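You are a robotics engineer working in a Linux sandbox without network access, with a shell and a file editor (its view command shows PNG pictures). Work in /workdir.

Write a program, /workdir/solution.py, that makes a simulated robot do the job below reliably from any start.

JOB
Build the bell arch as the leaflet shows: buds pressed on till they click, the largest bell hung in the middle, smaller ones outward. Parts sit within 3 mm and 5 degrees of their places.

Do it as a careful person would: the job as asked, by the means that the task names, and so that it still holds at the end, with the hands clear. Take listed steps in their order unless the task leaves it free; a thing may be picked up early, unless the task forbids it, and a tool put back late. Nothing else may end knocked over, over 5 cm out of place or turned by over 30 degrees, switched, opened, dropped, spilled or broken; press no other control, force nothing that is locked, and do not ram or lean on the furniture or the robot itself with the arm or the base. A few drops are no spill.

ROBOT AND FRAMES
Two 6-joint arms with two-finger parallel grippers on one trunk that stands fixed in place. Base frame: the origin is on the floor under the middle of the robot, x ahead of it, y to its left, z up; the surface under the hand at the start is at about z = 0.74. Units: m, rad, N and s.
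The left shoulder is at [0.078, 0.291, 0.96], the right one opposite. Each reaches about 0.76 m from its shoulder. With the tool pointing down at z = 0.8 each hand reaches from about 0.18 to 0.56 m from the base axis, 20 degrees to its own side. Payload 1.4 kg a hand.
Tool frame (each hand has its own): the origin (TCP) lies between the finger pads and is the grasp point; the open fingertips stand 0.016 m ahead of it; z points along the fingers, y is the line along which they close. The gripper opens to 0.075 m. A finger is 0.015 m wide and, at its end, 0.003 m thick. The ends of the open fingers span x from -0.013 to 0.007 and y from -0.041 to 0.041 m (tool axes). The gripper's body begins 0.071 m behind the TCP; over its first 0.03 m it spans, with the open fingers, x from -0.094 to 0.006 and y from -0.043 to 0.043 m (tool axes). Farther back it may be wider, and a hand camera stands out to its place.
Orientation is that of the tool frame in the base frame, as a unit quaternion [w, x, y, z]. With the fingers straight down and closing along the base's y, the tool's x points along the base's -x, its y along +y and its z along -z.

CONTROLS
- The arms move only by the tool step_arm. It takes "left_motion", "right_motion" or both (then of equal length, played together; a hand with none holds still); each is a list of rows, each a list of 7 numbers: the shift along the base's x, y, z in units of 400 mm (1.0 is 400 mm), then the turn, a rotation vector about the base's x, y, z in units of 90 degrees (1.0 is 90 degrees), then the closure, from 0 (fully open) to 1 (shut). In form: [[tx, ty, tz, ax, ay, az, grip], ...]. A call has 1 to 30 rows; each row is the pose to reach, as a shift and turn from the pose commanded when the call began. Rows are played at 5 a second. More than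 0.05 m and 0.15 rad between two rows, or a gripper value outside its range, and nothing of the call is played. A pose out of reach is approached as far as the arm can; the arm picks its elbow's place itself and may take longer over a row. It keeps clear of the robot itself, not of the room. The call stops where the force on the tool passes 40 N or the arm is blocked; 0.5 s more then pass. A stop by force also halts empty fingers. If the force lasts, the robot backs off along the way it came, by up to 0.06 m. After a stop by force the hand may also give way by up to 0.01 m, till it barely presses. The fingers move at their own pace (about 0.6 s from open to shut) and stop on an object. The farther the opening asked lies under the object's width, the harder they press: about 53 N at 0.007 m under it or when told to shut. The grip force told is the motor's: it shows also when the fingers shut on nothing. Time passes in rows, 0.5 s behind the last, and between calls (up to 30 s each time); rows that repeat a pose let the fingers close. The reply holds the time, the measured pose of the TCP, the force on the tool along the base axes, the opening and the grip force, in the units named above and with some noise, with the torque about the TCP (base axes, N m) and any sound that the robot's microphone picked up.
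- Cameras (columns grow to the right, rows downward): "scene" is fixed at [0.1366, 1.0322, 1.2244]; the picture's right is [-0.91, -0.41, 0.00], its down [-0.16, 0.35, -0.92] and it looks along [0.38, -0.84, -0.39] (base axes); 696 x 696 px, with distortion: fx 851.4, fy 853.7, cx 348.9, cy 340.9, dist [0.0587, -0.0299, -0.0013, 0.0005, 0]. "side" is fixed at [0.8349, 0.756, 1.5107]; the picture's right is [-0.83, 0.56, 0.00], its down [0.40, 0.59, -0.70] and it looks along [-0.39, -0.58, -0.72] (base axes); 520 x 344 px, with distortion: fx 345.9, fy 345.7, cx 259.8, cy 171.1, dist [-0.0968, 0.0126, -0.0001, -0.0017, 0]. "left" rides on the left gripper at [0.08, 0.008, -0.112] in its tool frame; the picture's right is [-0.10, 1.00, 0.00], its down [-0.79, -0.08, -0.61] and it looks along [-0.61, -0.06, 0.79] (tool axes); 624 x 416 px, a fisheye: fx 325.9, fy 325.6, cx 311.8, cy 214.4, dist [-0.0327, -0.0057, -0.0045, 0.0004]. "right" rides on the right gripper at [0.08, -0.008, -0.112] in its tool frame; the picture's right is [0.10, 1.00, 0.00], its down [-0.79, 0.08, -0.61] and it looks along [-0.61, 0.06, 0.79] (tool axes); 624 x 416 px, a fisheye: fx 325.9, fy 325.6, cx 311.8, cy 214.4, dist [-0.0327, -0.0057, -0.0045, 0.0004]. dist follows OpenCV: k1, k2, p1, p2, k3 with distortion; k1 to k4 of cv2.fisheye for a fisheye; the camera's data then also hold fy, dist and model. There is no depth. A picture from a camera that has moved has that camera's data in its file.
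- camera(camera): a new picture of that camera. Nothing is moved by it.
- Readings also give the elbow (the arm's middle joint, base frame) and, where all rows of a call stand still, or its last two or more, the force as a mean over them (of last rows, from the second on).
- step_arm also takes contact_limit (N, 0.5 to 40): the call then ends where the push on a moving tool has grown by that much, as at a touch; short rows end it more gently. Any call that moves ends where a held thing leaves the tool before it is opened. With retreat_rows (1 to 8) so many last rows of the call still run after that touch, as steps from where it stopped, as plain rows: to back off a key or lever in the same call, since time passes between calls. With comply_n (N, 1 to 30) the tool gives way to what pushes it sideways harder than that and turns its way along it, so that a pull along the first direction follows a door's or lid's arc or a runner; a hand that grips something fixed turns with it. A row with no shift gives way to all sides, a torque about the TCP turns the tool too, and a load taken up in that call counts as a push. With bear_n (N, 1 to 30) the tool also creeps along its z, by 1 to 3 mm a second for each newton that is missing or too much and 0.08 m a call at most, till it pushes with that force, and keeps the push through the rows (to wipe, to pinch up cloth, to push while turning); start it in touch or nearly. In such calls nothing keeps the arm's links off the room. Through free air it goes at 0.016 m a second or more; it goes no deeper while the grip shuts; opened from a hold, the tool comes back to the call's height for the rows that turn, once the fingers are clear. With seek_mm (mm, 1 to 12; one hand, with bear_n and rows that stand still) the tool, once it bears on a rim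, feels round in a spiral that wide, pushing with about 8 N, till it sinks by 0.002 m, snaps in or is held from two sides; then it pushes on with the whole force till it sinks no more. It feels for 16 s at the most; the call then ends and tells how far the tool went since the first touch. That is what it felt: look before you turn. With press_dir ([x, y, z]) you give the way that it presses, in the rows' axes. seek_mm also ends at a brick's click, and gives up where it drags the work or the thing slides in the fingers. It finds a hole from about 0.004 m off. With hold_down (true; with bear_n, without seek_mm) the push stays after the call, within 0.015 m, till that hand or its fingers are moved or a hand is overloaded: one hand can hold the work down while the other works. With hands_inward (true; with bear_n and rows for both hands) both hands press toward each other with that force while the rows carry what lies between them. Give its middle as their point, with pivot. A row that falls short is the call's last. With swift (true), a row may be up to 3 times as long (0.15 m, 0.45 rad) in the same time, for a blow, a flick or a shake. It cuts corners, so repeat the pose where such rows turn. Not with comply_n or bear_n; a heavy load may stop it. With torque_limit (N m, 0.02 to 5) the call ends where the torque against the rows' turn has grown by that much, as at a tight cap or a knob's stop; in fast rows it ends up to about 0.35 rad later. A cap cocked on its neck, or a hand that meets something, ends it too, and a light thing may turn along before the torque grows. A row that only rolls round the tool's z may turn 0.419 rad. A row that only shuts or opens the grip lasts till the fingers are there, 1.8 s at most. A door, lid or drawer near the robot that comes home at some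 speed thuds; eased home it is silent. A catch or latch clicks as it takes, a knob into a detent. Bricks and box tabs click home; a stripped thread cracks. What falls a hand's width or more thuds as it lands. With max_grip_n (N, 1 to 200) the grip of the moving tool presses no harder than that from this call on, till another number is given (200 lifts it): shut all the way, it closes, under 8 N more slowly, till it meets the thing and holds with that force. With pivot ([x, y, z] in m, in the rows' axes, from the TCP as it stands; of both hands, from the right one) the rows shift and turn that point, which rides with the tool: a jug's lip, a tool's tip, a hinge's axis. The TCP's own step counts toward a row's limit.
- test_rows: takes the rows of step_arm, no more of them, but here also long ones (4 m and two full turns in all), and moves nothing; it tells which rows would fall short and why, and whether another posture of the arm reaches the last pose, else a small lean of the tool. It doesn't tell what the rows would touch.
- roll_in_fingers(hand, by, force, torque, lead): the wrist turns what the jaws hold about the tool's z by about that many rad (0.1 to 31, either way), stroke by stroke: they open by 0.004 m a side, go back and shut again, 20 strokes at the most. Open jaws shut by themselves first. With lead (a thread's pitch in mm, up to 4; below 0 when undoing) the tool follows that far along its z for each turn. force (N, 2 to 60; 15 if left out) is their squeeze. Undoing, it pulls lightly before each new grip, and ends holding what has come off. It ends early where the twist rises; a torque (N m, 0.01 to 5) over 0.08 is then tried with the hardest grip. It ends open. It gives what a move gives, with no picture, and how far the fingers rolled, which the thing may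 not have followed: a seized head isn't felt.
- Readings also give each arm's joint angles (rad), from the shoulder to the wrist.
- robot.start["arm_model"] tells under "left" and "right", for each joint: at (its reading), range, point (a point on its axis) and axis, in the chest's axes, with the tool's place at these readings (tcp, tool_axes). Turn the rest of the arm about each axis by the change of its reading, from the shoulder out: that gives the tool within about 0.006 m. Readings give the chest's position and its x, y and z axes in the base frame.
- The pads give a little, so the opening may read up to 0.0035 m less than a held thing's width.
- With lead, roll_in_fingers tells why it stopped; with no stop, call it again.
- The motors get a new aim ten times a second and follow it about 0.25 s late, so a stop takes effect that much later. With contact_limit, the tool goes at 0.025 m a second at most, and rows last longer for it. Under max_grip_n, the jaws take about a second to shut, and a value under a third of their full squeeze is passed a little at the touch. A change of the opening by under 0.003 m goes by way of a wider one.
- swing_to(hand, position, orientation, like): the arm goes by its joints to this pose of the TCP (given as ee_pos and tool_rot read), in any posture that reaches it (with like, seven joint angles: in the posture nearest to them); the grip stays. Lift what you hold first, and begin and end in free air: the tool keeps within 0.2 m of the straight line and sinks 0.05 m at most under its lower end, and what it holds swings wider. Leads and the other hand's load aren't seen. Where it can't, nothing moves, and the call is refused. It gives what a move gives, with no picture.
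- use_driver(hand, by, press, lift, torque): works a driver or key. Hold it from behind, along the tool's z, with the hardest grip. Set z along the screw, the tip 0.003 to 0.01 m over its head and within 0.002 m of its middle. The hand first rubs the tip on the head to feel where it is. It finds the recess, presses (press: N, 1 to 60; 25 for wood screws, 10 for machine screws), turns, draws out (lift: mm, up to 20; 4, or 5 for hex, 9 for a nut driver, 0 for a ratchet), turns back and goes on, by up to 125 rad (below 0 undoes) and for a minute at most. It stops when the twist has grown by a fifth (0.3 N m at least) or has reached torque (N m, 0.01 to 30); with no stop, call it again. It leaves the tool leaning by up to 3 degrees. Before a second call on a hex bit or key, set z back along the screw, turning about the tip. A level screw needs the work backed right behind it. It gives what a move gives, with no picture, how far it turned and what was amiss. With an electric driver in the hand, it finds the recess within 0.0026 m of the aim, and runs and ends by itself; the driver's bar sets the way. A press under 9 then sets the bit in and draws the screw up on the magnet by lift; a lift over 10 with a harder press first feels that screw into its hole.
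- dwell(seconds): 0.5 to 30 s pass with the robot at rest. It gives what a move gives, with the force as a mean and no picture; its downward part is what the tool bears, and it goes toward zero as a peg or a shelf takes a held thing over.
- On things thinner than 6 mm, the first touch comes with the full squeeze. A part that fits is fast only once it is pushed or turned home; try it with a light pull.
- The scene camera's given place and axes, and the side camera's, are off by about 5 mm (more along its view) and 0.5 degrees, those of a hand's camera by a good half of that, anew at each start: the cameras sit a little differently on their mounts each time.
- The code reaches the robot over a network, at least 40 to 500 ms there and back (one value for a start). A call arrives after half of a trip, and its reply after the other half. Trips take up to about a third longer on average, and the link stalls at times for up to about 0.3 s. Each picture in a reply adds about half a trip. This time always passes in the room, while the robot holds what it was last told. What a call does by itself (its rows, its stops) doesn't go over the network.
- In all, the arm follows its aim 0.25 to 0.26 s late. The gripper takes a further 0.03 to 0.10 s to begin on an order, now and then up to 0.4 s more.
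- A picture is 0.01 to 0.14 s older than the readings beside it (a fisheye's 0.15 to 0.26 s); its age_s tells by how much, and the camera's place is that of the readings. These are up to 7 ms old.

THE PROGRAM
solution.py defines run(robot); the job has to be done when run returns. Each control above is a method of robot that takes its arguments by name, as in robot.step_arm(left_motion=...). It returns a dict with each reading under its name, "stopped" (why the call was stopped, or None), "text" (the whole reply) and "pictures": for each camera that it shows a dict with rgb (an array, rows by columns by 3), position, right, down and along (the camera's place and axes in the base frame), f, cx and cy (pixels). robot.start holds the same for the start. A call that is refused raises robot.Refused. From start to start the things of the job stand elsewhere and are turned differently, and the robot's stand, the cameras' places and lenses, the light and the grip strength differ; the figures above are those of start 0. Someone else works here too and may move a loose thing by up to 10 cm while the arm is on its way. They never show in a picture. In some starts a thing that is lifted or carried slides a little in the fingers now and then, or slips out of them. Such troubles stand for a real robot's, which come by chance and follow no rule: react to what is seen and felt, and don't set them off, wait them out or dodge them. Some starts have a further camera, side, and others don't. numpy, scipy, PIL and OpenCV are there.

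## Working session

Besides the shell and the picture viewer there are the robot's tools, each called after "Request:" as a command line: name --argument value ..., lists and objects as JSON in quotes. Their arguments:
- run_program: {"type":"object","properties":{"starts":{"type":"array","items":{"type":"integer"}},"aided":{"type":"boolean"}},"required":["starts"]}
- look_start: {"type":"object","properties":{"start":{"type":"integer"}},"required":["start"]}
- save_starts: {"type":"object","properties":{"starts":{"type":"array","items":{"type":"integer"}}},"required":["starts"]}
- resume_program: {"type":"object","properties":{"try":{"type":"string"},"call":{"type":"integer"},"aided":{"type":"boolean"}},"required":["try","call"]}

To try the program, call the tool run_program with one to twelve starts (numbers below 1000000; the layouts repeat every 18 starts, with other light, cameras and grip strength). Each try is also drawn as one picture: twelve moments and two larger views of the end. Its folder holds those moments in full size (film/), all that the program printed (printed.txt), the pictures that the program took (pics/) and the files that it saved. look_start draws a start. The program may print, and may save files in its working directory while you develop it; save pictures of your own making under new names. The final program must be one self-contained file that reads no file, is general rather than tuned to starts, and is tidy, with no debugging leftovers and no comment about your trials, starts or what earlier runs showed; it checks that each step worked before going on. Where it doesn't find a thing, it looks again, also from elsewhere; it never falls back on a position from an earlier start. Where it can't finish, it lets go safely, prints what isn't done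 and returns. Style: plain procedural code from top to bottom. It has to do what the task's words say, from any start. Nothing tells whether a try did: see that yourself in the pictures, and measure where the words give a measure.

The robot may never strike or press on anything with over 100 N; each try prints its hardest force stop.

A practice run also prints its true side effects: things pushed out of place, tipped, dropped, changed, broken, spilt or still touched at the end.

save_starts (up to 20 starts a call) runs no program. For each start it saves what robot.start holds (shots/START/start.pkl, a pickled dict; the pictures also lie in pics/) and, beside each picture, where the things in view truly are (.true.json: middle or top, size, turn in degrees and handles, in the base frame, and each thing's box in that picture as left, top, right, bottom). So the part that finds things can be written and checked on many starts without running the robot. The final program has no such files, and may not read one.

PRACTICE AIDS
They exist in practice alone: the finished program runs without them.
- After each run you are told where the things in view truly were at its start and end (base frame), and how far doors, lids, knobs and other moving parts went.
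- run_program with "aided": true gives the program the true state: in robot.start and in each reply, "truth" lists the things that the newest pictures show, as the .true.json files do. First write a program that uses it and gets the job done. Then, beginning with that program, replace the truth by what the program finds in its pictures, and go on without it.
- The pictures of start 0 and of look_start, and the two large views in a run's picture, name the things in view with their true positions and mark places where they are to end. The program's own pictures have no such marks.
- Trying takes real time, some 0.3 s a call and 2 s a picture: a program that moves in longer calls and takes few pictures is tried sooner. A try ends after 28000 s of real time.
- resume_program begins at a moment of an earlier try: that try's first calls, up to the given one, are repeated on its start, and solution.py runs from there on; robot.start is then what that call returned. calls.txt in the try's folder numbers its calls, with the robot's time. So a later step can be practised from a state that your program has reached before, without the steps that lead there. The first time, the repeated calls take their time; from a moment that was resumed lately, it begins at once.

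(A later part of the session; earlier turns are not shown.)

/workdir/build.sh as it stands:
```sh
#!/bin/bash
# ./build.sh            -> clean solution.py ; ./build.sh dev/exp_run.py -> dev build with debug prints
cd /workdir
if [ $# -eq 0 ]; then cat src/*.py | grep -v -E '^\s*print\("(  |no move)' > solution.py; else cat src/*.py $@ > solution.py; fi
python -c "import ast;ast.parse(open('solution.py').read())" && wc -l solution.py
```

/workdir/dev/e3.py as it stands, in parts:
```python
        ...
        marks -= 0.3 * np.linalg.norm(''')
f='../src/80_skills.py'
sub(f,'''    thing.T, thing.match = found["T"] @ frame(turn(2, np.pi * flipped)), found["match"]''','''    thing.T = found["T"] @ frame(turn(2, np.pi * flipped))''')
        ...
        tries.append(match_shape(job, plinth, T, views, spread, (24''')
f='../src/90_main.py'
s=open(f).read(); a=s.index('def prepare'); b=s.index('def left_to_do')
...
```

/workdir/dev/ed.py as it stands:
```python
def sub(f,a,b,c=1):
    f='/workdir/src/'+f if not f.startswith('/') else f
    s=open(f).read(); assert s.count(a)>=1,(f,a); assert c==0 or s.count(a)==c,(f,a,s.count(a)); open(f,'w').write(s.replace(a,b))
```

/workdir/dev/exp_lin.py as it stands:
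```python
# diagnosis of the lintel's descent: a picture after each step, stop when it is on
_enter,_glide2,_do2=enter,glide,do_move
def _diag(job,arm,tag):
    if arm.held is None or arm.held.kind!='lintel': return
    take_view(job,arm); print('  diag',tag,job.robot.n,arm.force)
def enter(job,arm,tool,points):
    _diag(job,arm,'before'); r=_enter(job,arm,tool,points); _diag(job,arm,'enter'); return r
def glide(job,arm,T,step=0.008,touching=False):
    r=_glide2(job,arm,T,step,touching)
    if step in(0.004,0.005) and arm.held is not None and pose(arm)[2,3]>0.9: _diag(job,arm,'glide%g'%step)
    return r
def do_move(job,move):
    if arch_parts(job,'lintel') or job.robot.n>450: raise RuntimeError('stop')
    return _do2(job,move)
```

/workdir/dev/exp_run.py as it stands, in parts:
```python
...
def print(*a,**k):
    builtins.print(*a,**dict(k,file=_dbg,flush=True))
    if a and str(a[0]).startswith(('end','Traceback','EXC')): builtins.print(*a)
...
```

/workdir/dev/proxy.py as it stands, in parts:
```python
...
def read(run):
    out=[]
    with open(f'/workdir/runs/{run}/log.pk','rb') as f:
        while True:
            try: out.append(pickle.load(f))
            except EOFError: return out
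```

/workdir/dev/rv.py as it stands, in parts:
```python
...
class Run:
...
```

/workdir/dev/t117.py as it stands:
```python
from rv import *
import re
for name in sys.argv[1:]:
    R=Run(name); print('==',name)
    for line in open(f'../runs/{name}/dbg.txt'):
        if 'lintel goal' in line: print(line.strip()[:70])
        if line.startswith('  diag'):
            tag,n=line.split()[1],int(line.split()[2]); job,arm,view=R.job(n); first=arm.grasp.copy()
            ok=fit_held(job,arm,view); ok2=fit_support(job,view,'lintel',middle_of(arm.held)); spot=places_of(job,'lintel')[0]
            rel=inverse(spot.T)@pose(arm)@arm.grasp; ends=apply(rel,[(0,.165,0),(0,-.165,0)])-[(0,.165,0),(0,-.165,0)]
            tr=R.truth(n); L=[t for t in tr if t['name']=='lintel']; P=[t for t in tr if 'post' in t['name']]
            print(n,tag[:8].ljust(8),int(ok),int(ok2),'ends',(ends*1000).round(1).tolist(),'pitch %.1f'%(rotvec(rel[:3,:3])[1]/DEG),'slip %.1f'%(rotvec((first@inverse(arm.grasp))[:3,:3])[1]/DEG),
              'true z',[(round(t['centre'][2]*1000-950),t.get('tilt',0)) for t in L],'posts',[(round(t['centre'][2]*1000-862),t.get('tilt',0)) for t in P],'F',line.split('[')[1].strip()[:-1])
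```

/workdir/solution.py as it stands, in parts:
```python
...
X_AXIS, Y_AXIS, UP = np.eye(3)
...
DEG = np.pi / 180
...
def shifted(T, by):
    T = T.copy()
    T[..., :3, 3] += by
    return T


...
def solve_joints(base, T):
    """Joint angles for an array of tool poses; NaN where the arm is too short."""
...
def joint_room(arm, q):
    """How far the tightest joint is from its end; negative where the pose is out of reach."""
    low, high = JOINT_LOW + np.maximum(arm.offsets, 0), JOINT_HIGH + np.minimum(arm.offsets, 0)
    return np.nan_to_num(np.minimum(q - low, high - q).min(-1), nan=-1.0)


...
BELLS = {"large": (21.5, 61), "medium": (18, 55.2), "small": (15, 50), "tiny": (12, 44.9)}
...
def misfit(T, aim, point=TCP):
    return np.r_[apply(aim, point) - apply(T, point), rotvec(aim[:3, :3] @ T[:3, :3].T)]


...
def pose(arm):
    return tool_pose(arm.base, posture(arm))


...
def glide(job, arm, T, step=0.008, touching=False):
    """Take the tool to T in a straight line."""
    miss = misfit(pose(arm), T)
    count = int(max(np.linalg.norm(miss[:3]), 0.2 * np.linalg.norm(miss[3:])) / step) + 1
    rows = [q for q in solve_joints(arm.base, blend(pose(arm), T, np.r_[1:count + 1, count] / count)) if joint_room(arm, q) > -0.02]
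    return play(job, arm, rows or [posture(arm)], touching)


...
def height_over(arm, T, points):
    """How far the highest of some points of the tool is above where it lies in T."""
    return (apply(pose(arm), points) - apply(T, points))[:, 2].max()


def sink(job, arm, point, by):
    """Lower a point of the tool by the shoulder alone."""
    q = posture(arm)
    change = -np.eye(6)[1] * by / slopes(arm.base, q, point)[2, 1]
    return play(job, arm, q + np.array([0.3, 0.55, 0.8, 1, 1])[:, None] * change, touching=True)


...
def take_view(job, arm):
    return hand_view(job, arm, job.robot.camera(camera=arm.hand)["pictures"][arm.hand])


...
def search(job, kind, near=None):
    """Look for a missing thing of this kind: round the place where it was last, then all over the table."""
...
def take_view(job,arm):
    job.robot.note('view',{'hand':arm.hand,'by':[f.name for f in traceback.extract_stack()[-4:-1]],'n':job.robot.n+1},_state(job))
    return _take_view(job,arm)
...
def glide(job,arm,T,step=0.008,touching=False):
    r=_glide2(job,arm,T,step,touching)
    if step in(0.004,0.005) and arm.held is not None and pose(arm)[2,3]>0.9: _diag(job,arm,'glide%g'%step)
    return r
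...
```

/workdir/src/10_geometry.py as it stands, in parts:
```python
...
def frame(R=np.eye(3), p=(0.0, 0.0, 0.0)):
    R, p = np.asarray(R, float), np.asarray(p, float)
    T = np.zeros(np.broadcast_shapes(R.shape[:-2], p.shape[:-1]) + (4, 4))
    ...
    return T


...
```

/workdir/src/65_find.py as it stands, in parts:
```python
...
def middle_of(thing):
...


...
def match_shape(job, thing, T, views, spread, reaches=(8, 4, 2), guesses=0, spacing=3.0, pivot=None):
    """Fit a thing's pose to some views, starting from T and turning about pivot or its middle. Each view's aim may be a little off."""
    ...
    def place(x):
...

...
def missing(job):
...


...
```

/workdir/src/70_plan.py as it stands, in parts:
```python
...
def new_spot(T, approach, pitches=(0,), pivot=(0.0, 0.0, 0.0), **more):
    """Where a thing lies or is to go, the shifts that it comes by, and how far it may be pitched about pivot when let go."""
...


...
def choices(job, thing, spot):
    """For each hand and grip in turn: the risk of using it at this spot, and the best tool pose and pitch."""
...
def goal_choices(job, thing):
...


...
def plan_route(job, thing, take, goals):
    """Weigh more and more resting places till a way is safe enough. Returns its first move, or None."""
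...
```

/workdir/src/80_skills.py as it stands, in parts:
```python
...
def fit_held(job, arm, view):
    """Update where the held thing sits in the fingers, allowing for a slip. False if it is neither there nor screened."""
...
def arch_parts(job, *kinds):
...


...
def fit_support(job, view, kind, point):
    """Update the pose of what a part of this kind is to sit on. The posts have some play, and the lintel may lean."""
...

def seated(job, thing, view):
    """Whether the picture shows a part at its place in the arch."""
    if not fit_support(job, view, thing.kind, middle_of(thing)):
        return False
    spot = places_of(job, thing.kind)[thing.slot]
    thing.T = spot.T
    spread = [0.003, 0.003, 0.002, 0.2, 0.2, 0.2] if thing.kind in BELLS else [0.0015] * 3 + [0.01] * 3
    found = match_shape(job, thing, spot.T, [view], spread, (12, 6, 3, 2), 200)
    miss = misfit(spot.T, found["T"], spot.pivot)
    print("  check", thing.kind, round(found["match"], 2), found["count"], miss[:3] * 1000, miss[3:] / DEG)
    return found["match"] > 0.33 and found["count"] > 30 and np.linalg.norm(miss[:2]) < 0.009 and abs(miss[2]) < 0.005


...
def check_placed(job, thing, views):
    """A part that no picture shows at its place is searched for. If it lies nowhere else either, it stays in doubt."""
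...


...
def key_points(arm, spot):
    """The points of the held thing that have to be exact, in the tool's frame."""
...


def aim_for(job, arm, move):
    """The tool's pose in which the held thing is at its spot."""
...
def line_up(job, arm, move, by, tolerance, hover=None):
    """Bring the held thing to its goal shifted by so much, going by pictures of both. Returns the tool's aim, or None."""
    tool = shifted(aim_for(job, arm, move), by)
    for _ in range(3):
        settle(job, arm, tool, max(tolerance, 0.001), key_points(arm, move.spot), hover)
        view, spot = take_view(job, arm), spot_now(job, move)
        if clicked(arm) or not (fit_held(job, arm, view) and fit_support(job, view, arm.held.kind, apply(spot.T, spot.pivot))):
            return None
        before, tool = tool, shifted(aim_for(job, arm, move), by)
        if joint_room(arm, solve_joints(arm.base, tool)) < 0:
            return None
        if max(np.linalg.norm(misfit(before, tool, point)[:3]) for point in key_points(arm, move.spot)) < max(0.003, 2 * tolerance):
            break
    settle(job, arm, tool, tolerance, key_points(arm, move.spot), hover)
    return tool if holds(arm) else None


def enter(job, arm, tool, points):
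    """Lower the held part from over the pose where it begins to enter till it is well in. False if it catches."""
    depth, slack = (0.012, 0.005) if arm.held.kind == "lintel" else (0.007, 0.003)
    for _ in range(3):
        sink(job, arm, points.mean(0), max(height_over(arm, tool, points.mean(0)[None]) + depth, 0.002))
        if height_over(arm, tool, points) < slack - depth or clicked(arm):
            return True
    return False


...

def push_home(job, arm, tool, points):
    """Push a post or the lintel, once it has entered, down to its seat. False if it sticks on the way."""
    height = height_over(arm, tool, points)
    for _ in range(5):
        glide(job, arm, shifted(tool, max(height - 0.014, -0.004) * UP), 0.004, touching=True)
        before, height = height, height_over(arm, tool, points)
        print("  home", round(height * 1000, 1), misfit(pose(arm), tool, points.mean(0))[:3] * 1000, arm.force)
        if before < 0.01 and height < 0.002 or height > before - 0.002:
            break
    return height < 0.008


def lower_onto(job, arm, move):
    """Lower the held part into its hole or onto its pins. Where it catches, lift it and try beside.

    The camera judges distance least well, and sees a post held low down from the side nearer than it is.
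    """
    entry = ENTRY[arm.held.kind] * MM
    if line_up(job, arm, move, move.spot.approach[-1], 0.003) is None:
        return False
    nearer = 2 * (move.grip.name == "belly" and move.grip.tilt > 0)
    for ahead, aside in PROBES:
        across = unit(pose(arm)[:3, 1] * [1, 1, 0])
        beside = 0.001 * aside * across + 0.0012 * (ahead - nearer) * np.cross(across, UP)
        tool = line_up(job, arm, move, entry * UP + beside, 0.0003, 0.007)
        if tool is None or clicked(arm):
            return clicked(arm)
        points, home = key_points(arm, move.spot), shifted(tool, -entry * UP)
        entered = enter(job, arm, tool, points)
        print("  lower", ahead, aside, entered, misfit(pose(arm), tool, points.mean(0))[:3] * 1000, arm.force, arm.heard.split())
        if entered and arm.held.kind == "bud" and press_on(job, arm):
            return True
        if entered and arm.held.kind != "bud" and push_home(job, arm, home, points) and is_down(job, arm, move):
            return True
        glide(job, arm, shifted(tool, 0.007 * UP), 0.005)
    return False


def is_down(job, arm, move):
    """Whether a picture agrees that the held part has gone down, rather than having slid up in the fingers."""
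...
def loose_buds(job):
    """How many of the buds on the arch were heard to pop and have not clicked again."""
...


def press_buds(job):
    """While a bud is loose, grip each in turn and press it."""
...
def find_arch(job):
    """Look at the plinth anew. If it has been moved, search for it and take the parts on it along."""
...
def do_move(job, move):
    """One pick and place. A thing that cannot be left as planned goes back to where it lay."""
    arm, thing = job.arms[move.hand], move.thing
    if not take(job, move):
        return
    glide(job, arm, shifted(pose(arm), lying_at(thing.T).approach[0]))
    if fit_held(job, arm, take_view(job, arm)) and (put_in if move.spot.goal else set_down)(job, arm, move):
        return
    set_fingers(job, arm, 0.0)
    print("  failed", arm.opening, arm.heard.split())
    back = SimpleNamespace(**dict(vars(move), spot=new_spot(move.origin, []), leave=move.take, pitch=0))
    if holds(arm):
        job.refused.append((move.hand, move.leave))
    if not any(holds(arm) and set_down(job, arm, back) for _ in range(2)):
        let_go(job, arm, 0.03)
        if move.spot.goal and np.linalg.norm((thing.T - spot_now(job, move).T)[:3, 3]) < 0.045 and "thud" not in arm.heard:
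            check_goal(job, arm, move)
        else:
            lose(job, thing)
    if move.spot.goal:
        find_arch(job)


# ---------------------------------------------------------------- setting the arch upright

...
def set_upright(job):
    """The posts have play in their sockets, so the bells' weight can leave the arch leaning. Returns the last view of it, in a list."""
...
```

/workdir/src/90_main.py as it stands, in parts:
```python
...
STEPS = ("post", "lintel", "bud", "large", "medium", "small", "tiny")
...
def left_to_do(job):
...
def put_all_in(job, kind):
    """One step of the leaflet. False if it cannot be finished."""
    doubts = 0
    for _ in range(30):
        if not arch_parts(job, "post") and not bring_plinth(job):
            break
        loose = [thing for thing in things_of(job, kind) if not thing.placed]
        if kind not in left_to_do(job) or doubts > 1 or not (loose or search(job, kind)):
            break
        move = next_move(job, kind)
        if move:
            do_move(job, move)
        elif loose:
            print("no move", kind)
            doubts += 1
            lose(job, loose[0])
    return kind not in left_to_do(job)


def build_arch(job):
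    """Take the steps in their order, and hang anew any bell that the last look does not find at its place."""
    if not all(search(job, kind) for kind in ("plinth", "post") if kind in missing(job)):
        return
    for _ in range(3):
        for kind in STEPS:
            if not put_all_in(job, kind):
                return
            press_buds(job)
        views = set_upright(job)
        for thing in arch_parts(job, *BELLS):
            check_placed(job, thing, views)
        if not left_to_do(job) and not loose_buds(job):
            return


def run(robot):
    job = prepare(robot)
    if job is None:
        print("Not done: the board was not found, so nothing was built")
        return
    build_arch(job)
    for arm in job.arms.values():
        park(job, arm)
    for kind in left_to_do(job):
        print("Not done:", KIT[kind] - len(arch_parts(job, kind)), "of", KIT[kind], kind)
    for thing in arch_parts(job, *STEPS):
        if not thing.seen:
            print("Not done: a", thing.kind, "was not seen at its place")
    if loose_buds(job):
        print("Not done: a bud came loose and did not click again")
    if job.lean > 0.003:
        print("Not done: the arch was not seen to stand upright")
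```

```bash
cd /workdir/dev && python t117.py 021_start{47,49,95,97,39} 2>&1 | cut -c1-200
```

```text
== 021_start47
#120 t215 r425 lintel goal 0 left hooks 35 p0.0 m0.3 from [436.  45. 8
149 before   1 1 ends [[2.5, -0.9, 45.2], [2.5, -0.9, 44.0]] pitch 1.1 slip 0.0 true z [(46, 2)] posts [(0, 0), (0, 0)] F 3.1 -2.8 -0.8
153 enter    1 1 ends [[3.3, -0.7, 34.2], [2.7, 0.0, 12.0]] pitch 2.8 slip -0.1 true z [(25, 5)] posts [(1, 2), (1, 1)] F -4.5  3.1  0.8
155 glide0.0 1 1 ends [[1.4, 0.5, 35.6], [1.4, 0.5, 32.8]] pitch 1.0 slip 0.0 true z [(34, 2)] posts [(0, 0), (0, 0)] F 6.  -4.6 -0.8
163 before   1 1 ends [[-2.0, -0.2, 36.9], [-1.3, -0.2, 39.8]] pitch 0.5 slip -0.0 true z [(40, 2)] posts [(0, 0), (0, 0)] F 4.1 -3.8 -0.6
167 enter    1 1 ends [[-1.0, -0.9, 33.1], [0.7, -0.9, 33.5]] pitch -0.5 slip 0.4 true z [(34, 0)] posts [(1, 2), (1, 3)] F -1.9  3.4  4.4
169 glide0.0 1 1 ends [[-3.0, 0.2, 39.2], [-4.3, 0.2, 40.7]] pitch 0.6 slip 0.4 true z [(41, 2)] posts [(0, 0), (0, 0)] F 0.6  0.5 -5.3
181 before   1 1 ends [[1.2, 0.3, 43.2], [1.1, 0.4, 38.8]] pitch -0.8 slip 0.0 true z [(42, 1)] posts [(0, 0), (0, 0)] F -0.8  3.3 -3.3
185 enter    1 1 ends [[-0.0, 1.1, 26.0], [-0.4, 1.6, 7.4]] pitch 1.7 slip -0.1 true z [(18, 4)] posts [(1, 0), (1, 0)] F -2.7  4.2 -3.4
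187 glide0.0 1 1 ends [[1.4, 1.7, 12.3], [-1.0, 1.8, 7.1]] pitch 0.1 slip -0.0 true z [(11, 1)] posts [(0, 0), (0, 0)] F 3.4 -6.3 -0.7
189 glide0.0 1 1 ends [[0.4, -0.7, -0.5], [0.6, -0.7, -0.1]] pitch -0.3 slip 0.0 true z [(0, 1)] posts [(1, 0), (1, 1)] F 2.4 -0.8  2.7
191 glide0.0 1 1 ends [[0.9, -0.2, -0.5], [-0.1, -0.2, 0.3]] pitch -0.4 slip 0.0 true z [(1, 0)] posts [(1, 1), (1, 1)] F -1.  -1.1  2.2
== 021_start49
#152 t263 r498 lintel goal 0 left hooks 35 p0.0 m0.1 from [472.  50. 8
178 before   1 1 ends [[0.7, -0.5, 41.9], [-0.9, -0.5, 40.4]] pitch 1.0 slip -0.1 true z [(43, 2)] posts [(0, 0), (0, 0)] F 1.  -0.1 -1.1
182 enter    1 1 ends [[-7.1, -5.7, 37.5], [7.5, -4.1, 8.9]] pitch 1.8 slip -0.1 true z [(26, 4)] posts [(1, 2), (1, 3)] F -4.3  3.6  0.2
184 glide0.0 1 1 ends [[2.4, 0.0, 34.2], [-2.0, 0.0, 33.0]] pitch 1.0 slip -0.2 true z [(36, 3)] posts [(0, 0), (1, 1)] F 7.2 -4.   1.5
195 before   1 1 ends [[-2.0, 0.9, 42.5], [-1.1, 0.9, 40.5]] pitch -0.1 slip -0.0 true z [(43, 2)] posts [(0, 0), (0, 0)] F 3.7 -2.7 -2.1
199 enter    1 1 ends [[2.7, -5.2, 34.3], [5.8, -5.2, 33.6]] pitch -0.8 slip 0.0 true z [(34, 0)] posts [(1, 2), (1, 4)] F -4.4  2.6  3.6
201 glide0.0 1 1 ends [[-2.3, 2.2, 39.8], [-4.2, 2.2, 39.1]] pitch 0.4 slip 0.0 true z [(41, 2)] posts [(0, 0), (0, 0)] F 6.4 -4.5 -0.6
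213 before   1 1 ends [[1.3, 0.5, 39.0], [1.5, 0.5, 39.8]] pitch -0.5 slip -0.1 true z [(41, 1)] posts [(0, 0), (0, 0)] F -1.1  0.4 -1.3
217 enter    1 1 ends [[4.7, -6.4, 22.8], [11.7, -6.0, 36.2]] pitch -0.9 slip -0.1 true z [(29, 2)] posts [(1, 4), (1, 5)] F -4.8  2.7  1.9
219 glide0.0 1 1 ends [[0.3, 3.6, 37.8], [1.7, 3.6, 33.8]] pitch -0.1 slip -0.0 true z [(38, 2)] posts [(0, 0), (0, 0)] F -0.9  0.  -6.4
232 before   1 1 ends [[-2.8, 1.3, 39.4], [-1.7, 1.3, 42.9]] pitch 0.6 slip -0.0 true z [(42, 2)] posts [(0, 0), (0, 0)] F -0.7  0.1 -3.7
236 enter    1 1 ends [[-11.5, -6.2, 39.4], [8.9, -4.3, 10.5]] pitch 1.0 slip 0.0 true z [(28, 3)] posts [(1, 3), (1, 4)] F -6.   3.1 -1.3
238 glide0.0 1 1 ends [[-2.4, -0.3, 39.8], [-2.9, -0.3, 40.1]] pitch 0.2 slip 0.1 true z [(41, 2)] posts [(0, 0), (0, 0)] F 6.3 -4.   0.9
244 before   1 1 ends [[2.6, -0.5, 43.1], [3.7, -0.5, 41.0]] pitch -1.0 slip 0.0 true z [(43, 0)] posts [(0, 0), (0, 0)] F 1.6  0.5 -0.9
248 enter    1 1 ends [[2.5, -3.7, 33.9], [9.4, -3.6, 35.1]] pitch -1.8 slip 0.1 true z [(34, 1)] posts [(1, 3), (1, 5)] F -5.9  4.6  3.9
250 glide0.0 1 1 ends [[1.1, -1.6, 39.8], [1.3, -1.6, 39.0]] pitch 0.2 slip 0.0 true z [(40, 2)] posts [(0, 0), (1, 0)] F -0.4  0.  -6. 
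261 before   1 1 ends [[0.1, 1.3, 43.4], [-0.7, 1.3, 44.1]] pitch 0.4 slip 0.0 true z [(45, 2)] posts [(0, 0), (0, 0)] F 2.4 -1.4 -2.6
264 enter    1 1 ends [[0.7, 1.5, 27.1], [-0.5, 1.5, 20.1]] pitch 2.5 slip -0.1 true z [(26, 4)] posts [(1, 0), (1, 1)] F -2.7  1.9 -1.9
266 glide0.0 1 1 ends [[-1.2, 0.5, 12.2], [1.5, 0.5, 10.2]] pitch 0.2 slip -0.0 true z [(13, 2)] posts [(1, 1), (1, 1)] F 6.9 -3.1 -0.7
268 glide0.0 1 1 ends [[0.7, 1.1, -0.2], [0.2, 1.1, -0.3]] pitch -0.2 slip 0.0 true z [(1, 1)] posts [(1, 0), (1, 1)] F 0.8 -0.1  0.1
270 glide0.0 1 1 ends [[-0.4, 0.3, 0.3], [1.6, 0.3, -0.8]] pitch -0.4 slip -0.0 true z [(1, 1)] posts [(1, 1), (1, 1)] F -3.9  3.2 -2.6
== 021_start95
#140 t271 r492 lintel goal 0 left hooks 35 p0.0 m0.1 from [397. 237. 7
162 before   1 1 ends [[-0.1, 1.0, 42.5], [0.2, 1.1, 45.1]] pitch 1.5 slip 0.0 true z [(46, 3)] posts [(0, 0), (0, 0)] F 0.9 -1.2 -3.5
164 enter    1 1 ends [[0.6, -0.9, 22.4], [1.2, -0.9, 21.5]] pitch 3.5 slip -0.0 true z [(24, 5)] posts [(1, 0), (1, 1)] F -1.5  0.5 -1.6
166 glide0.0 1 1 ends [[0.6, 1.1, 3.8], [-0.2, 1.1, 0.9]] pitch 0.4 slip -0.0 true z [(4, 2)] posts [(1, 0), (1, 0)] F 8.7 -3.9  0.3
168 glide0.0 1 1 ends [[1.6, -0.0, -0.4], [1.6, -0.0, 0.1]] pitch -0.5 slip -0.1 true z [(1, 1)] posts [(1, 1), (1, 1)] F 7.7 -3.7 -0.9
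== 021_start97
#332 t618 r898 lintel goal 0 left hooks 35 p0.0 m0.2 from [448. 209. 8
358 before   1 1 ends [[0.0, 0.2, 45.1], [-0.3, 0.2, 43.6]] pitch 1.2 slip -0.1 true z [(46, 2)] posts [(0, 0), (0, 0)] F -1.  -0.2 -5.1
361 enter    1 1 ends [[1.5, -1.0, 26.1], [0.8, -0.9, 18.0]] pitch 3.2 slip -0.1 true z [(24, 4)] posts [(1, 1), (1, 1)] F -3.3  1.5 -2.2
363 glide0.0 1 1 ends [[1.7, 0.8, 9.7], [0.4, 0.8, 8.2]] pitch 0.6 slip -0.1 true z [(10, 2)] posts [(1, 0), (0, 0)] F 5.5 -2.2 -1.1
365 glide0.0 1 1 ends [[1.0, 0.7, -0.7], [1.5, 0.7, -0.4]] pitch -0.9 slip -0.0 true z [(0, 0)] posts [(1, 0), (1, 0)] F 5.5 -1.9 -0.7
367 glide0.0 1 1 ends [[1.1, 0.8, -0.9], [1.4, 0.8, -0.3]] pitch -0.6 slip -0.0 true z [(0, 0)] posts [(1, 0), (1, 0)] F -6.6  1.6 -3.1
== 021_start39
#101 t180 r360 lintel goal 0 right hooks 35 p0.0 m0.3 from [379.  57. 
124 before   1 1 ends [[-0.5, -0.1, 38.3], [-0.8, -0.1, 40.7]] pitch 1.4 slip -0.1 true z [(41, 3)] posts [(0, 0), (0, 0)] F 3.2  5.  -1.1
128 enter    1 1 ends [[3.4, 0.2, 13.9], [-3.6, 1.0, 35.7]] pitch 1.9 slip -0.0 true z [(26, 4)] posts [(1, 2), (1, 2)] F -4.1 -4.5  1.3
130 glide0.0 1 1 ends [[-4.4, 2.3, 35.2], [0.4, 2.3, 37.1]] pitch 1.1 slip -0.1 true z [(38, 2)] posts [(0, 0), (0, 0)] F 4.  7.1 0.4
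134 before   1 1 ends [[-1.5, -0.0, 40.0], [-1.6, -0.0, 40.9]] pitch 0.3 slip 0.0 true z [(42, 2)] posts [(0, 0), (0, 0)] F 4.3  5.3 -1.1
138 enter    1 1 ends [[2.3, -1.1, 14.8], [-4.0, -0.4, 35.2]] pitch 0.6 slip 0.0 true z [(26, 3)] posts [(1, 2), (1, 1)] F -0.1 -0.6  2.5
140 glide0.0 1 1 ends [[-1.6, -1.2, 39.5], [-0.5, -1.2, 42.0]] pitch -0.1 slip -0.0 true z [(42, 1)] posts [(0, 0), (0, 0)] F 3.2  6.2 -0.5
146 before   1 1 ends [[2.2, 0.7, 42.2], [2.0, 0.7, 41.7]] pitch -0.7 slip -0.0 true z [(43, 0)] posts [(0, 0), (0, 0)] F 2.8  5.7 -0.8
149 enter    1 1 ends [[0.7, -1.2, 15.3], [0.9, -1.0, 27.1]] pitch 1.0 slip -0.0 true z [(23, 3)] posts [(1, 0), (1, 0)] F -1.7 -1.7 -1.4
151 glide0.0 1 1 ends [[1.8, 0.0, 7.6], [-0.6, 0.1, 12.3]] pitch 0.3 slip 0.0 true z [(11, 1)] posts [(1, 1), (1, 0)] F 3.1  5.9 -1.3
153 glide0.0 1 1 ends [[-0.2, -0.9, 0.4], [2.6, -0.9, -1.4]] pitch -0.2 slip 0.1 true z [(1, 1)] posts [(1, 0), (1, 1)] F 2.2  6.2 -0.7
155 glide0.0 1 1 ends [[1.5, 0.3, -0.2], [1.0, 0.3, -0.5]] pitch -0.4 slip 0.1 true z [(0, 1)] posts [(1, 1), (1, 1)] F -3.8 -5.3 -2.6
```

```bash
cd /workdir/dev; cat > t118.py <<'E'
from rv import *
for name in sys.argv[1:]:
    R=Run(name); out=[]; fake=[]
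    for n,v in R.views.items():
        arm=v['state']['arms'][v['hand']]
        if arm.held is None or arm.held.kind!='lintel' or v['by'][-1] not in('line_up','is_down'): continue
        job,arm,view=R.job(n); fit_held(job,arm,view); fit_support(job,view,'lintel',middle_of(arm.held))
        for p in arch_parts(job,'post'):
            f=match_shape(job,p,p.T,[view],[.0005,.0005,.0005,.02,.02,.001],(10,5,3,2),100,pivot=np.zeros(3)) if 0 else match_shape(job,p,p.T,[view],[.002,.002,.0005,.02,.02,.001],(10,5,3,2),100)
            out.append((round(f['match'],2),f['count']))
            T=p.T@frame(p=(0,-p.slot*.05,0)); f=match_shape(job,p,T,[view],[.002,.002,.0005,.02,.02,.001],(10,5,3,2),100); fake.append((round(f['match'],2),f['count']))
    print(name,len(out),sorted(out)[:4],'mincount',min(c for _,c in out),'fake',sorted(fake)[-3:],flush=True)
E
grep -n "def match_shape" -A16 ../src/*.py; (python t118.py 021_start{47,49,95,97,39} > ../tmp/o1.txt 2>&1 &); python t118.py 021_start{110,128,146,104,66}; sleep 20; cat ../tmp/o1.txt
```

```text
../src/65_find.py:63:def match_shape(job, thing, T, views, spread, reaches=(8, 4, 2), guesses=0, spacing=3.0, pivot=None):
../src/65_find.py-64-    """Fit a thing's pose to some views, starting from T and turning about pivot or its middle. Each view's aim may be a little off."""
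../src/65_find.py-65-    pivot = MIDDLE[thing.kind] * MM * UP if pivot is None else pivot
../src/65_find.py-66-    backs = [inverse(view["T"]) for view in views]
../src/65_find.py-67-    wobble = [0.003] * 2 * len(views) if len(views) > 1 else []
../src/65_find.py-68-
../src/65_find.py-69-    def place(x):
../src/65_find.py-70-        moved, aims = nudged(T, x, pivot), np.r_[x[6:], 0, 0].reshape(-1, 2)
../src/65_find.py-71-        return [frame(turn(0, a) @ turn(1, b)) @ back @ moved for back, (a, b) in zip(backs, aims)]
../src/65_find.py-72-
../src/65_find.py-73-    targets = [(view, job.shapes[thing.kind], screens(job, view, thing)) for view in views]
../src/65_find.py-74-    found = fit(targets, place, np.r_[spread, wobble], reaches=reaches, guesses=guesses, spacing=spacing)
../src/65_find.py-75-    return dict(found, T=nudged(T, found["x"], pivot), kind=thing.kind)
../src/65_find.py-76-
../src/65_find.py-77-
../src/65_find.py-78-def best_match(tries):
../src/65_find.py-79-    return max(tries, key=lambda found: found["match"], default=None)
021_start110 6 [(0.58, 146), (0.6, 186), (0.6, 191), (0.63, 172)] mincount 146 fake [(0.12, 193), (0.13, 192), (0.14, 160)]
021_start128 6 [(0.59, 142), (0.59, 170), (0.59, 186), (0.62, 172)] mincount 142 fake [(0.11, 190), (0.12, 138), (0.14, 156)]
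021_start146 6 [(0.51, 145), (0.52, 176), (0.52, 181), (0.6, 168)] mincount 145 fake [(0.12, 189), (0.13, 191), (0.14, 153)]
021_start104 6 [(0.62, 175), (0.65, 133), (0.65, 181), (0.65, 185)] mincount 133 fake [(0.11, 149), (0.11, 174), (0.12, 136)]
021_start66 16 [(0.57, 135), (0.58, 156), (0.6, 181), (0.6, 186)] mincount 135 fake [(0.08, 191), (0.09, 190), (0.1, 194)]
021_start47 12 [(0.56, 188), (0.57, 182), (0.57, 191), (0.57, 192)] mincount 164 fake [(0.11, 196), (0.12, 196), (0.13, 191)]
021_start49 18 [(0.58, 190), (0.58, 200), (0.59, 192), (0.59, 194)] mincount 145 fake [(0.07, 199), (0.07, 212), (0.08, 205)]
021_start95 6 [(0.59, 177), (0.59, 195), (0.59, 203), (0.6, 179)] mincount 159 fake [(0.05, 205), (0.06, 177), (0.06, 190)]
021_start97 6 [(0.57, 186), (0.57, 192), (0.6, 177), (0.61, 198)] mincount 168 fake [(0.08, 186), (0.08, 192), (0.09, 207)]
021_start39 12 [(0.61, 199), (0.62, 202), (0.62, 203), (0.63, 195)] mincount 165 fake [(0.13, 199), (0.13, 202), (0.14, 198)]
```

```bash
cd /workdir && cp -r src tmp/src_v1 && cd dev && cat > e4.py <<'E'
from ed import sub
f='80_skills.py'
sub(f,'''def seated(job, thing, view):''','''def posts_stand(job, view):
    """False if the picture shows that a post has left its socket."""
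    fits = [match_shape(job, post, post.T, [view], [0.002, 0.002, 0.0005, 0.02, 0.02, 0.001], (10, 5, 3, 2), 100)
            for post in arch_parts(job, "post")]
    return all(found["match"] > 0.3 or found["count"] < 40 for found in fits)


def seated(job, thing, view):''')
sub(f,'''        if joint_room(arm, solve_joints(arm.base, tool)) < 0:
            return None
''','''        if joint_room(arm, solve_joints(arm.base, tool)) < 0 or arm.held.kind == "lintel" and not posts_stand(job, view):
            return None
        if np.linalg.norm(misfit(before, tool)[3:]) > 4 * DEG:
            glide(job, arm, shifted(tool, (hover or 0) * UP), 0.005)
''')
sub(f,'''def enter(job, arm, tool, points):
    """Lower the held part from over the pose where it begins to enter till it is well in. False if it catches."""
    depth, slack = (0.012, 0.005) if arm.held.kind == "lintel" else (0.007, 0.003)
    for _ in range(3):
        sink(job, arm, points.mean(0), max(height_over(arm, tool, points.mean(0)[None]) + depth, 0.002))
''','''def unwedge(job, arm, move):
    """A lintel that catches may turn in the fingers and wedge on the pins. If a picture shows that, turn it level where it is."""
    before = arm.grasp
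    if arm.held.kind != "lintel" or not fit_held(job, arm, take_view(job, arm)) or np.linalg.norm(misfit(before, arm.grasp)[3:]) < 3 * DEG:
        return False
    home = aim_for(job, arm, move)
    print("  unwedge", misfit(before, arm.grasp)[3:] / DEG)
    glide(job, arm, shifted(home, height_over(arm, home, arm.grasp[None, :3, 3]) * UP), 0.003)
    return True


def enter(job, arm, move, tool):
    """Lower the held part from over the pose where it begins to enter till it is well in. False if it catches."""
    depth, slack = (0.012, 0.005) if arm.held.kind == "lintel" else (0.007, 0.003)
    points = key_points(arm, move.spot)
    for _ in range(3):
        sink(job, arm, points.mean(0), max(height_over(arm, tool, points.mean(0)[None]) + depth, 0.002))
        if unwedge(job, arm, move):
            break
''')
sub(f,'''def push_home(job, arm, tool, points):
    """Push a post or the lintel, once it has entered, down to its seat. False if it sticks on the way."""
    height = height_over(arm, tool, points)
    for _ in range(5):
        glide(job, arm, shifted(tool, max(height - 0.014, -0.004) * UP), 0.004, touching=True)
        before, height = height, height_over(arm, tool, points)
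        print("  home", round(height * 1000, 1), misfit(pose(arm), tool, points.mean(0))[:3] * 1000, arm.force)
''','''def push_home(job, arm, move, tool):
    """Push a post or the lintel, once it has entered, down to its seat. False if it sticks on the way."""
    height = height_over(arm, tool, key_points(arm, move.spot))
    for _ in range(5):
        glide(job, arm, shifted(tool, max(height - 0.014, -0.004) * UP), 0.004, touching=True)
        if unwedge(job, arm, move):
            tool = aim_for(job, arm, move)
        before, height = height, height_over(arm, tool, key_points(arm, move.spot))
        print("  home", round(height * 1000, 1), arm.force)
''')
sub(f,'''        points, home = key_points(arm, move.spot), shifted(tool, -entry * UP)
        entered = enter(job, arm, tool, points)
        print("  lower", ahead, aside, entered, misfit(pose(arm), tool, points.mean(0))[:3] * 1000, arm.force, arm.heard.split())
''','''        entered = enter(job, arm, move, tool)
        print("  lower", ahead, aside, entered, misfit(pose(arm), tool, key_points(arm, move.spot).mean(0))[:3] * 1000, arm.force, arm.heard.split())
''')
sub(f,'''push_home(job, arm, home, points) and is_down(job, arm, move):
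            return True
        glide(job, arm, shifted(tool, 0.007 * UP), 0.005)
''','''push_home(job, arm, move, shifted(tool, -entry * UP)) and is_down(job, arm, move):
            return True
        glide(job, arm, shifted(aim_for(job, arm, move), (entry + 0.007) * UP + beside), 0.005)
''')
sub(f,'''    if move.spot.goal:
        find_arch(job)
''','''    if move.spot.goal:
        find_arch(job)
    for post in arch_parts(job, "post") * (thing.kind in ("post", "lintel") and not arch_parts(job, "lintel")):
        check_placed(job, post, [])
''')
f='90_main.py'
sub(f,'''    """One step of the leaflet. False if it cannot be finished."""''','''    """Work at one step of the leaflet for as long as it is the next. False if it cannot be finished."""''')
sub(f,'''        if kind not in left_to_do(job) or doubts > 1''','''        if left_to_do(job)[:1] != [kind] or doubts > 1''')
sub(f,'''    return kind not in left_to_do(job)
''','''    return left_to_do(job)[:1] != [kind]
''')
s=open('../src/'+f).read(); a=s.index('def build_arch'); b=s.index('def run(')
open('../src/'+f,'w').write(s[:a]+'''def build_arch(job):
    """Take the steps in their order, going back to any that has come undone, till a last look finds every bell at its place."""
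    if not all(search(job, kind) for kind in ("plinth", "post") if kind in missing(job)):
        return
    for _ in range(2 * len(STEPS)):
        if left_to_do(job) and not put_all_in(job, left_to_do(job)[0]):
            return
        press_buds(job)
        if not left_to_do(job):
            views = set_upright(job)
            for thing in arch_parts(job, *BELLS):
                check_placed(job, thing, views)
            if not left_to_do(job) and not loose_buds(job):
                return


'''+s[b:])
E
python e4.py && cd .. && ./build.sh && python dev/unused.py; awk 'length>140' solution.py; grep -n "def confirm" -A12 src/80_skills.py; cat src/65_find.py | sed -n 1,62p
```

```text
2468 solution.py
undefined []
attrs only stored set()
key once _motion
103:def confirm(job, thing, views):
104-    """Whether one of these views, or else of four new ones, shows a part at its place."""
105-    if any(seated(job, thing, view) for view in views if in_picture(view, pixels_of(view, middle_of(thing)))):
106-        return True
107-    for count in range(4):
108-        views += filter(None, [look_at(job, middle_of(thing), views[len(views) - count:], 0.22, thing)])
109-        if views and seated(job, thing, views[-1]):
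110-            return True
111-    return False
112-
113-
114-def check_placed(job, thing, views):
115-    """A part that no picture shows at its place is searched for. If it lies nowhere else either, it stays in doubt."""


# ---------------------------------------------------------------- finding the things

KIT = {"plinth": 1, "lintel": 1, "post": 2, "bud": 2, "large": 1, "medium": 2, "small": 2, "tiny": 2}
MIDDLE = {"plinth": 20, "lintel": 15, "post": 80, "bud": 15, "large": 18, "medium": 15, "small": 13, "tiny": 11, "leaflet": 0}


def new_thing(kind, T):
    return SimpleNamespace(kind=kind, T=T, placed=False, moves=0)


def things_of(job, kind):
    return [thing for thing in job.things if thing.kind == kind]


def others(job, *some):
    return [thing for thing in job.things if not any(thing is one for one in some)]


def middle_of(thing):
    return apply(thing.T, MIDDLE[thing.kind] * MM * UP)


def on_board(job, points, margin=0.0):
    return np.all(np.abs(apply(inverse(job.board), points)[..., :2]) < np.array(FELT_HALF) * MM + 0.005 + margin, -1)


def ground_height(job, points):
    height = np.where(on_board(job, points), FELT_TOP, TABLE_TOP)
    for plinth in things_of(job, "plinth"):
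        over = np.all(np.abs(apply(inverse(plinth.T), points)[..., :2]) < np.array(PLINTH_TOP) * MM / 2, -1)
        height = np.where(over, plinth.T[2, 3] + 0.035, height)
    return height


def depth_in_ground(job, kind, T):
    """How far a thing would have to rise to rest on what lies under it."""
    points = apply(T, job.shapes[kind]["skin"])
    return (ground_height(job, points) - points[:, 2]).max()


def screens(job, view, thing):
    """The fingers, the robot's stand and the other things, in the camera's frame."""
    back = inverse(view["T"])
    return view["fingers"] + [(job.shapes["stand"], back)] + [(job.shapes[other.kind], back @ other.T) for other in others(job, thing)]


def best_views(views, point, count):
    """Near views from differing directions that have this point in their clear part."""
    showing, chosen = [view for view in views if pick(view["clear"], pixels_of(view, point))], []

    def cost(view):
        ray = view["T"][:3, 3] - point
        likeness = max([unit(ray) @ unit(other["T"][:3, 3] - point) for other in chosen] + [0.8])
        return np.linalg.norm(ray) + likeness

    while showing and len(chosen) < count:
        chosen.append(showing.pop(int(np.argmin([cost(view) for view in showing]))))
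    return chosen
```

```bash
cd /workdir/dev && python - <<'E'
from ed import sub
sub('80_skills.py','''arch_parts(job, "post") * (thing.kind in ("post", "lintel") and not arch_parts(job, "lintel")):''','''arch_parts(job, "post") * (not arch_parts(job, "lintel")):''')
E
cat > exp_fault.py <<'E'
# fault injection: a post is taken out behind the program's back; the first lintel tries are aimed off
_do2,_lower2,_PROBES,_F=do_move,lower_onto,PROBES,{}
def lower_onto(job,arm,move):
    global PROBES
    PROBES=((3,0),(-3,0),(1.6,0),(-1.6,0))+_PROBES if arm.held.kind=='lintel' else _PROBES
    return _lower2(job,arm,move)
def do_move(job,move):
    if arch_parts(job,'lintel') or job.robot.n>650: raise RuntimeError('stop')
    if move.thing.kind=='lintel' and move.spot.goal and not _F:
        _F[1]=1; post=arch_parts(job,'post')[-1]; T=post.T; post.placed=False; job.early=True
        m=plan_route(job,post,choices(job,post,new_spot(T,[0.035*UP])),goal_choices(job,post)); job.early=False
        print('  FAULT',m and m.grip.name)
        if m: _do2(job,m)
        job.things=[t for t in job.things if t.kind!='post' or t.placed]+[post]; post.T,post.placed=T,True
        return
    return _do2(job,move)
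E
cd .. && ./build.sh dev/exp_run.py dev/exp_fault.py
```

```text
2552 solution.py
```

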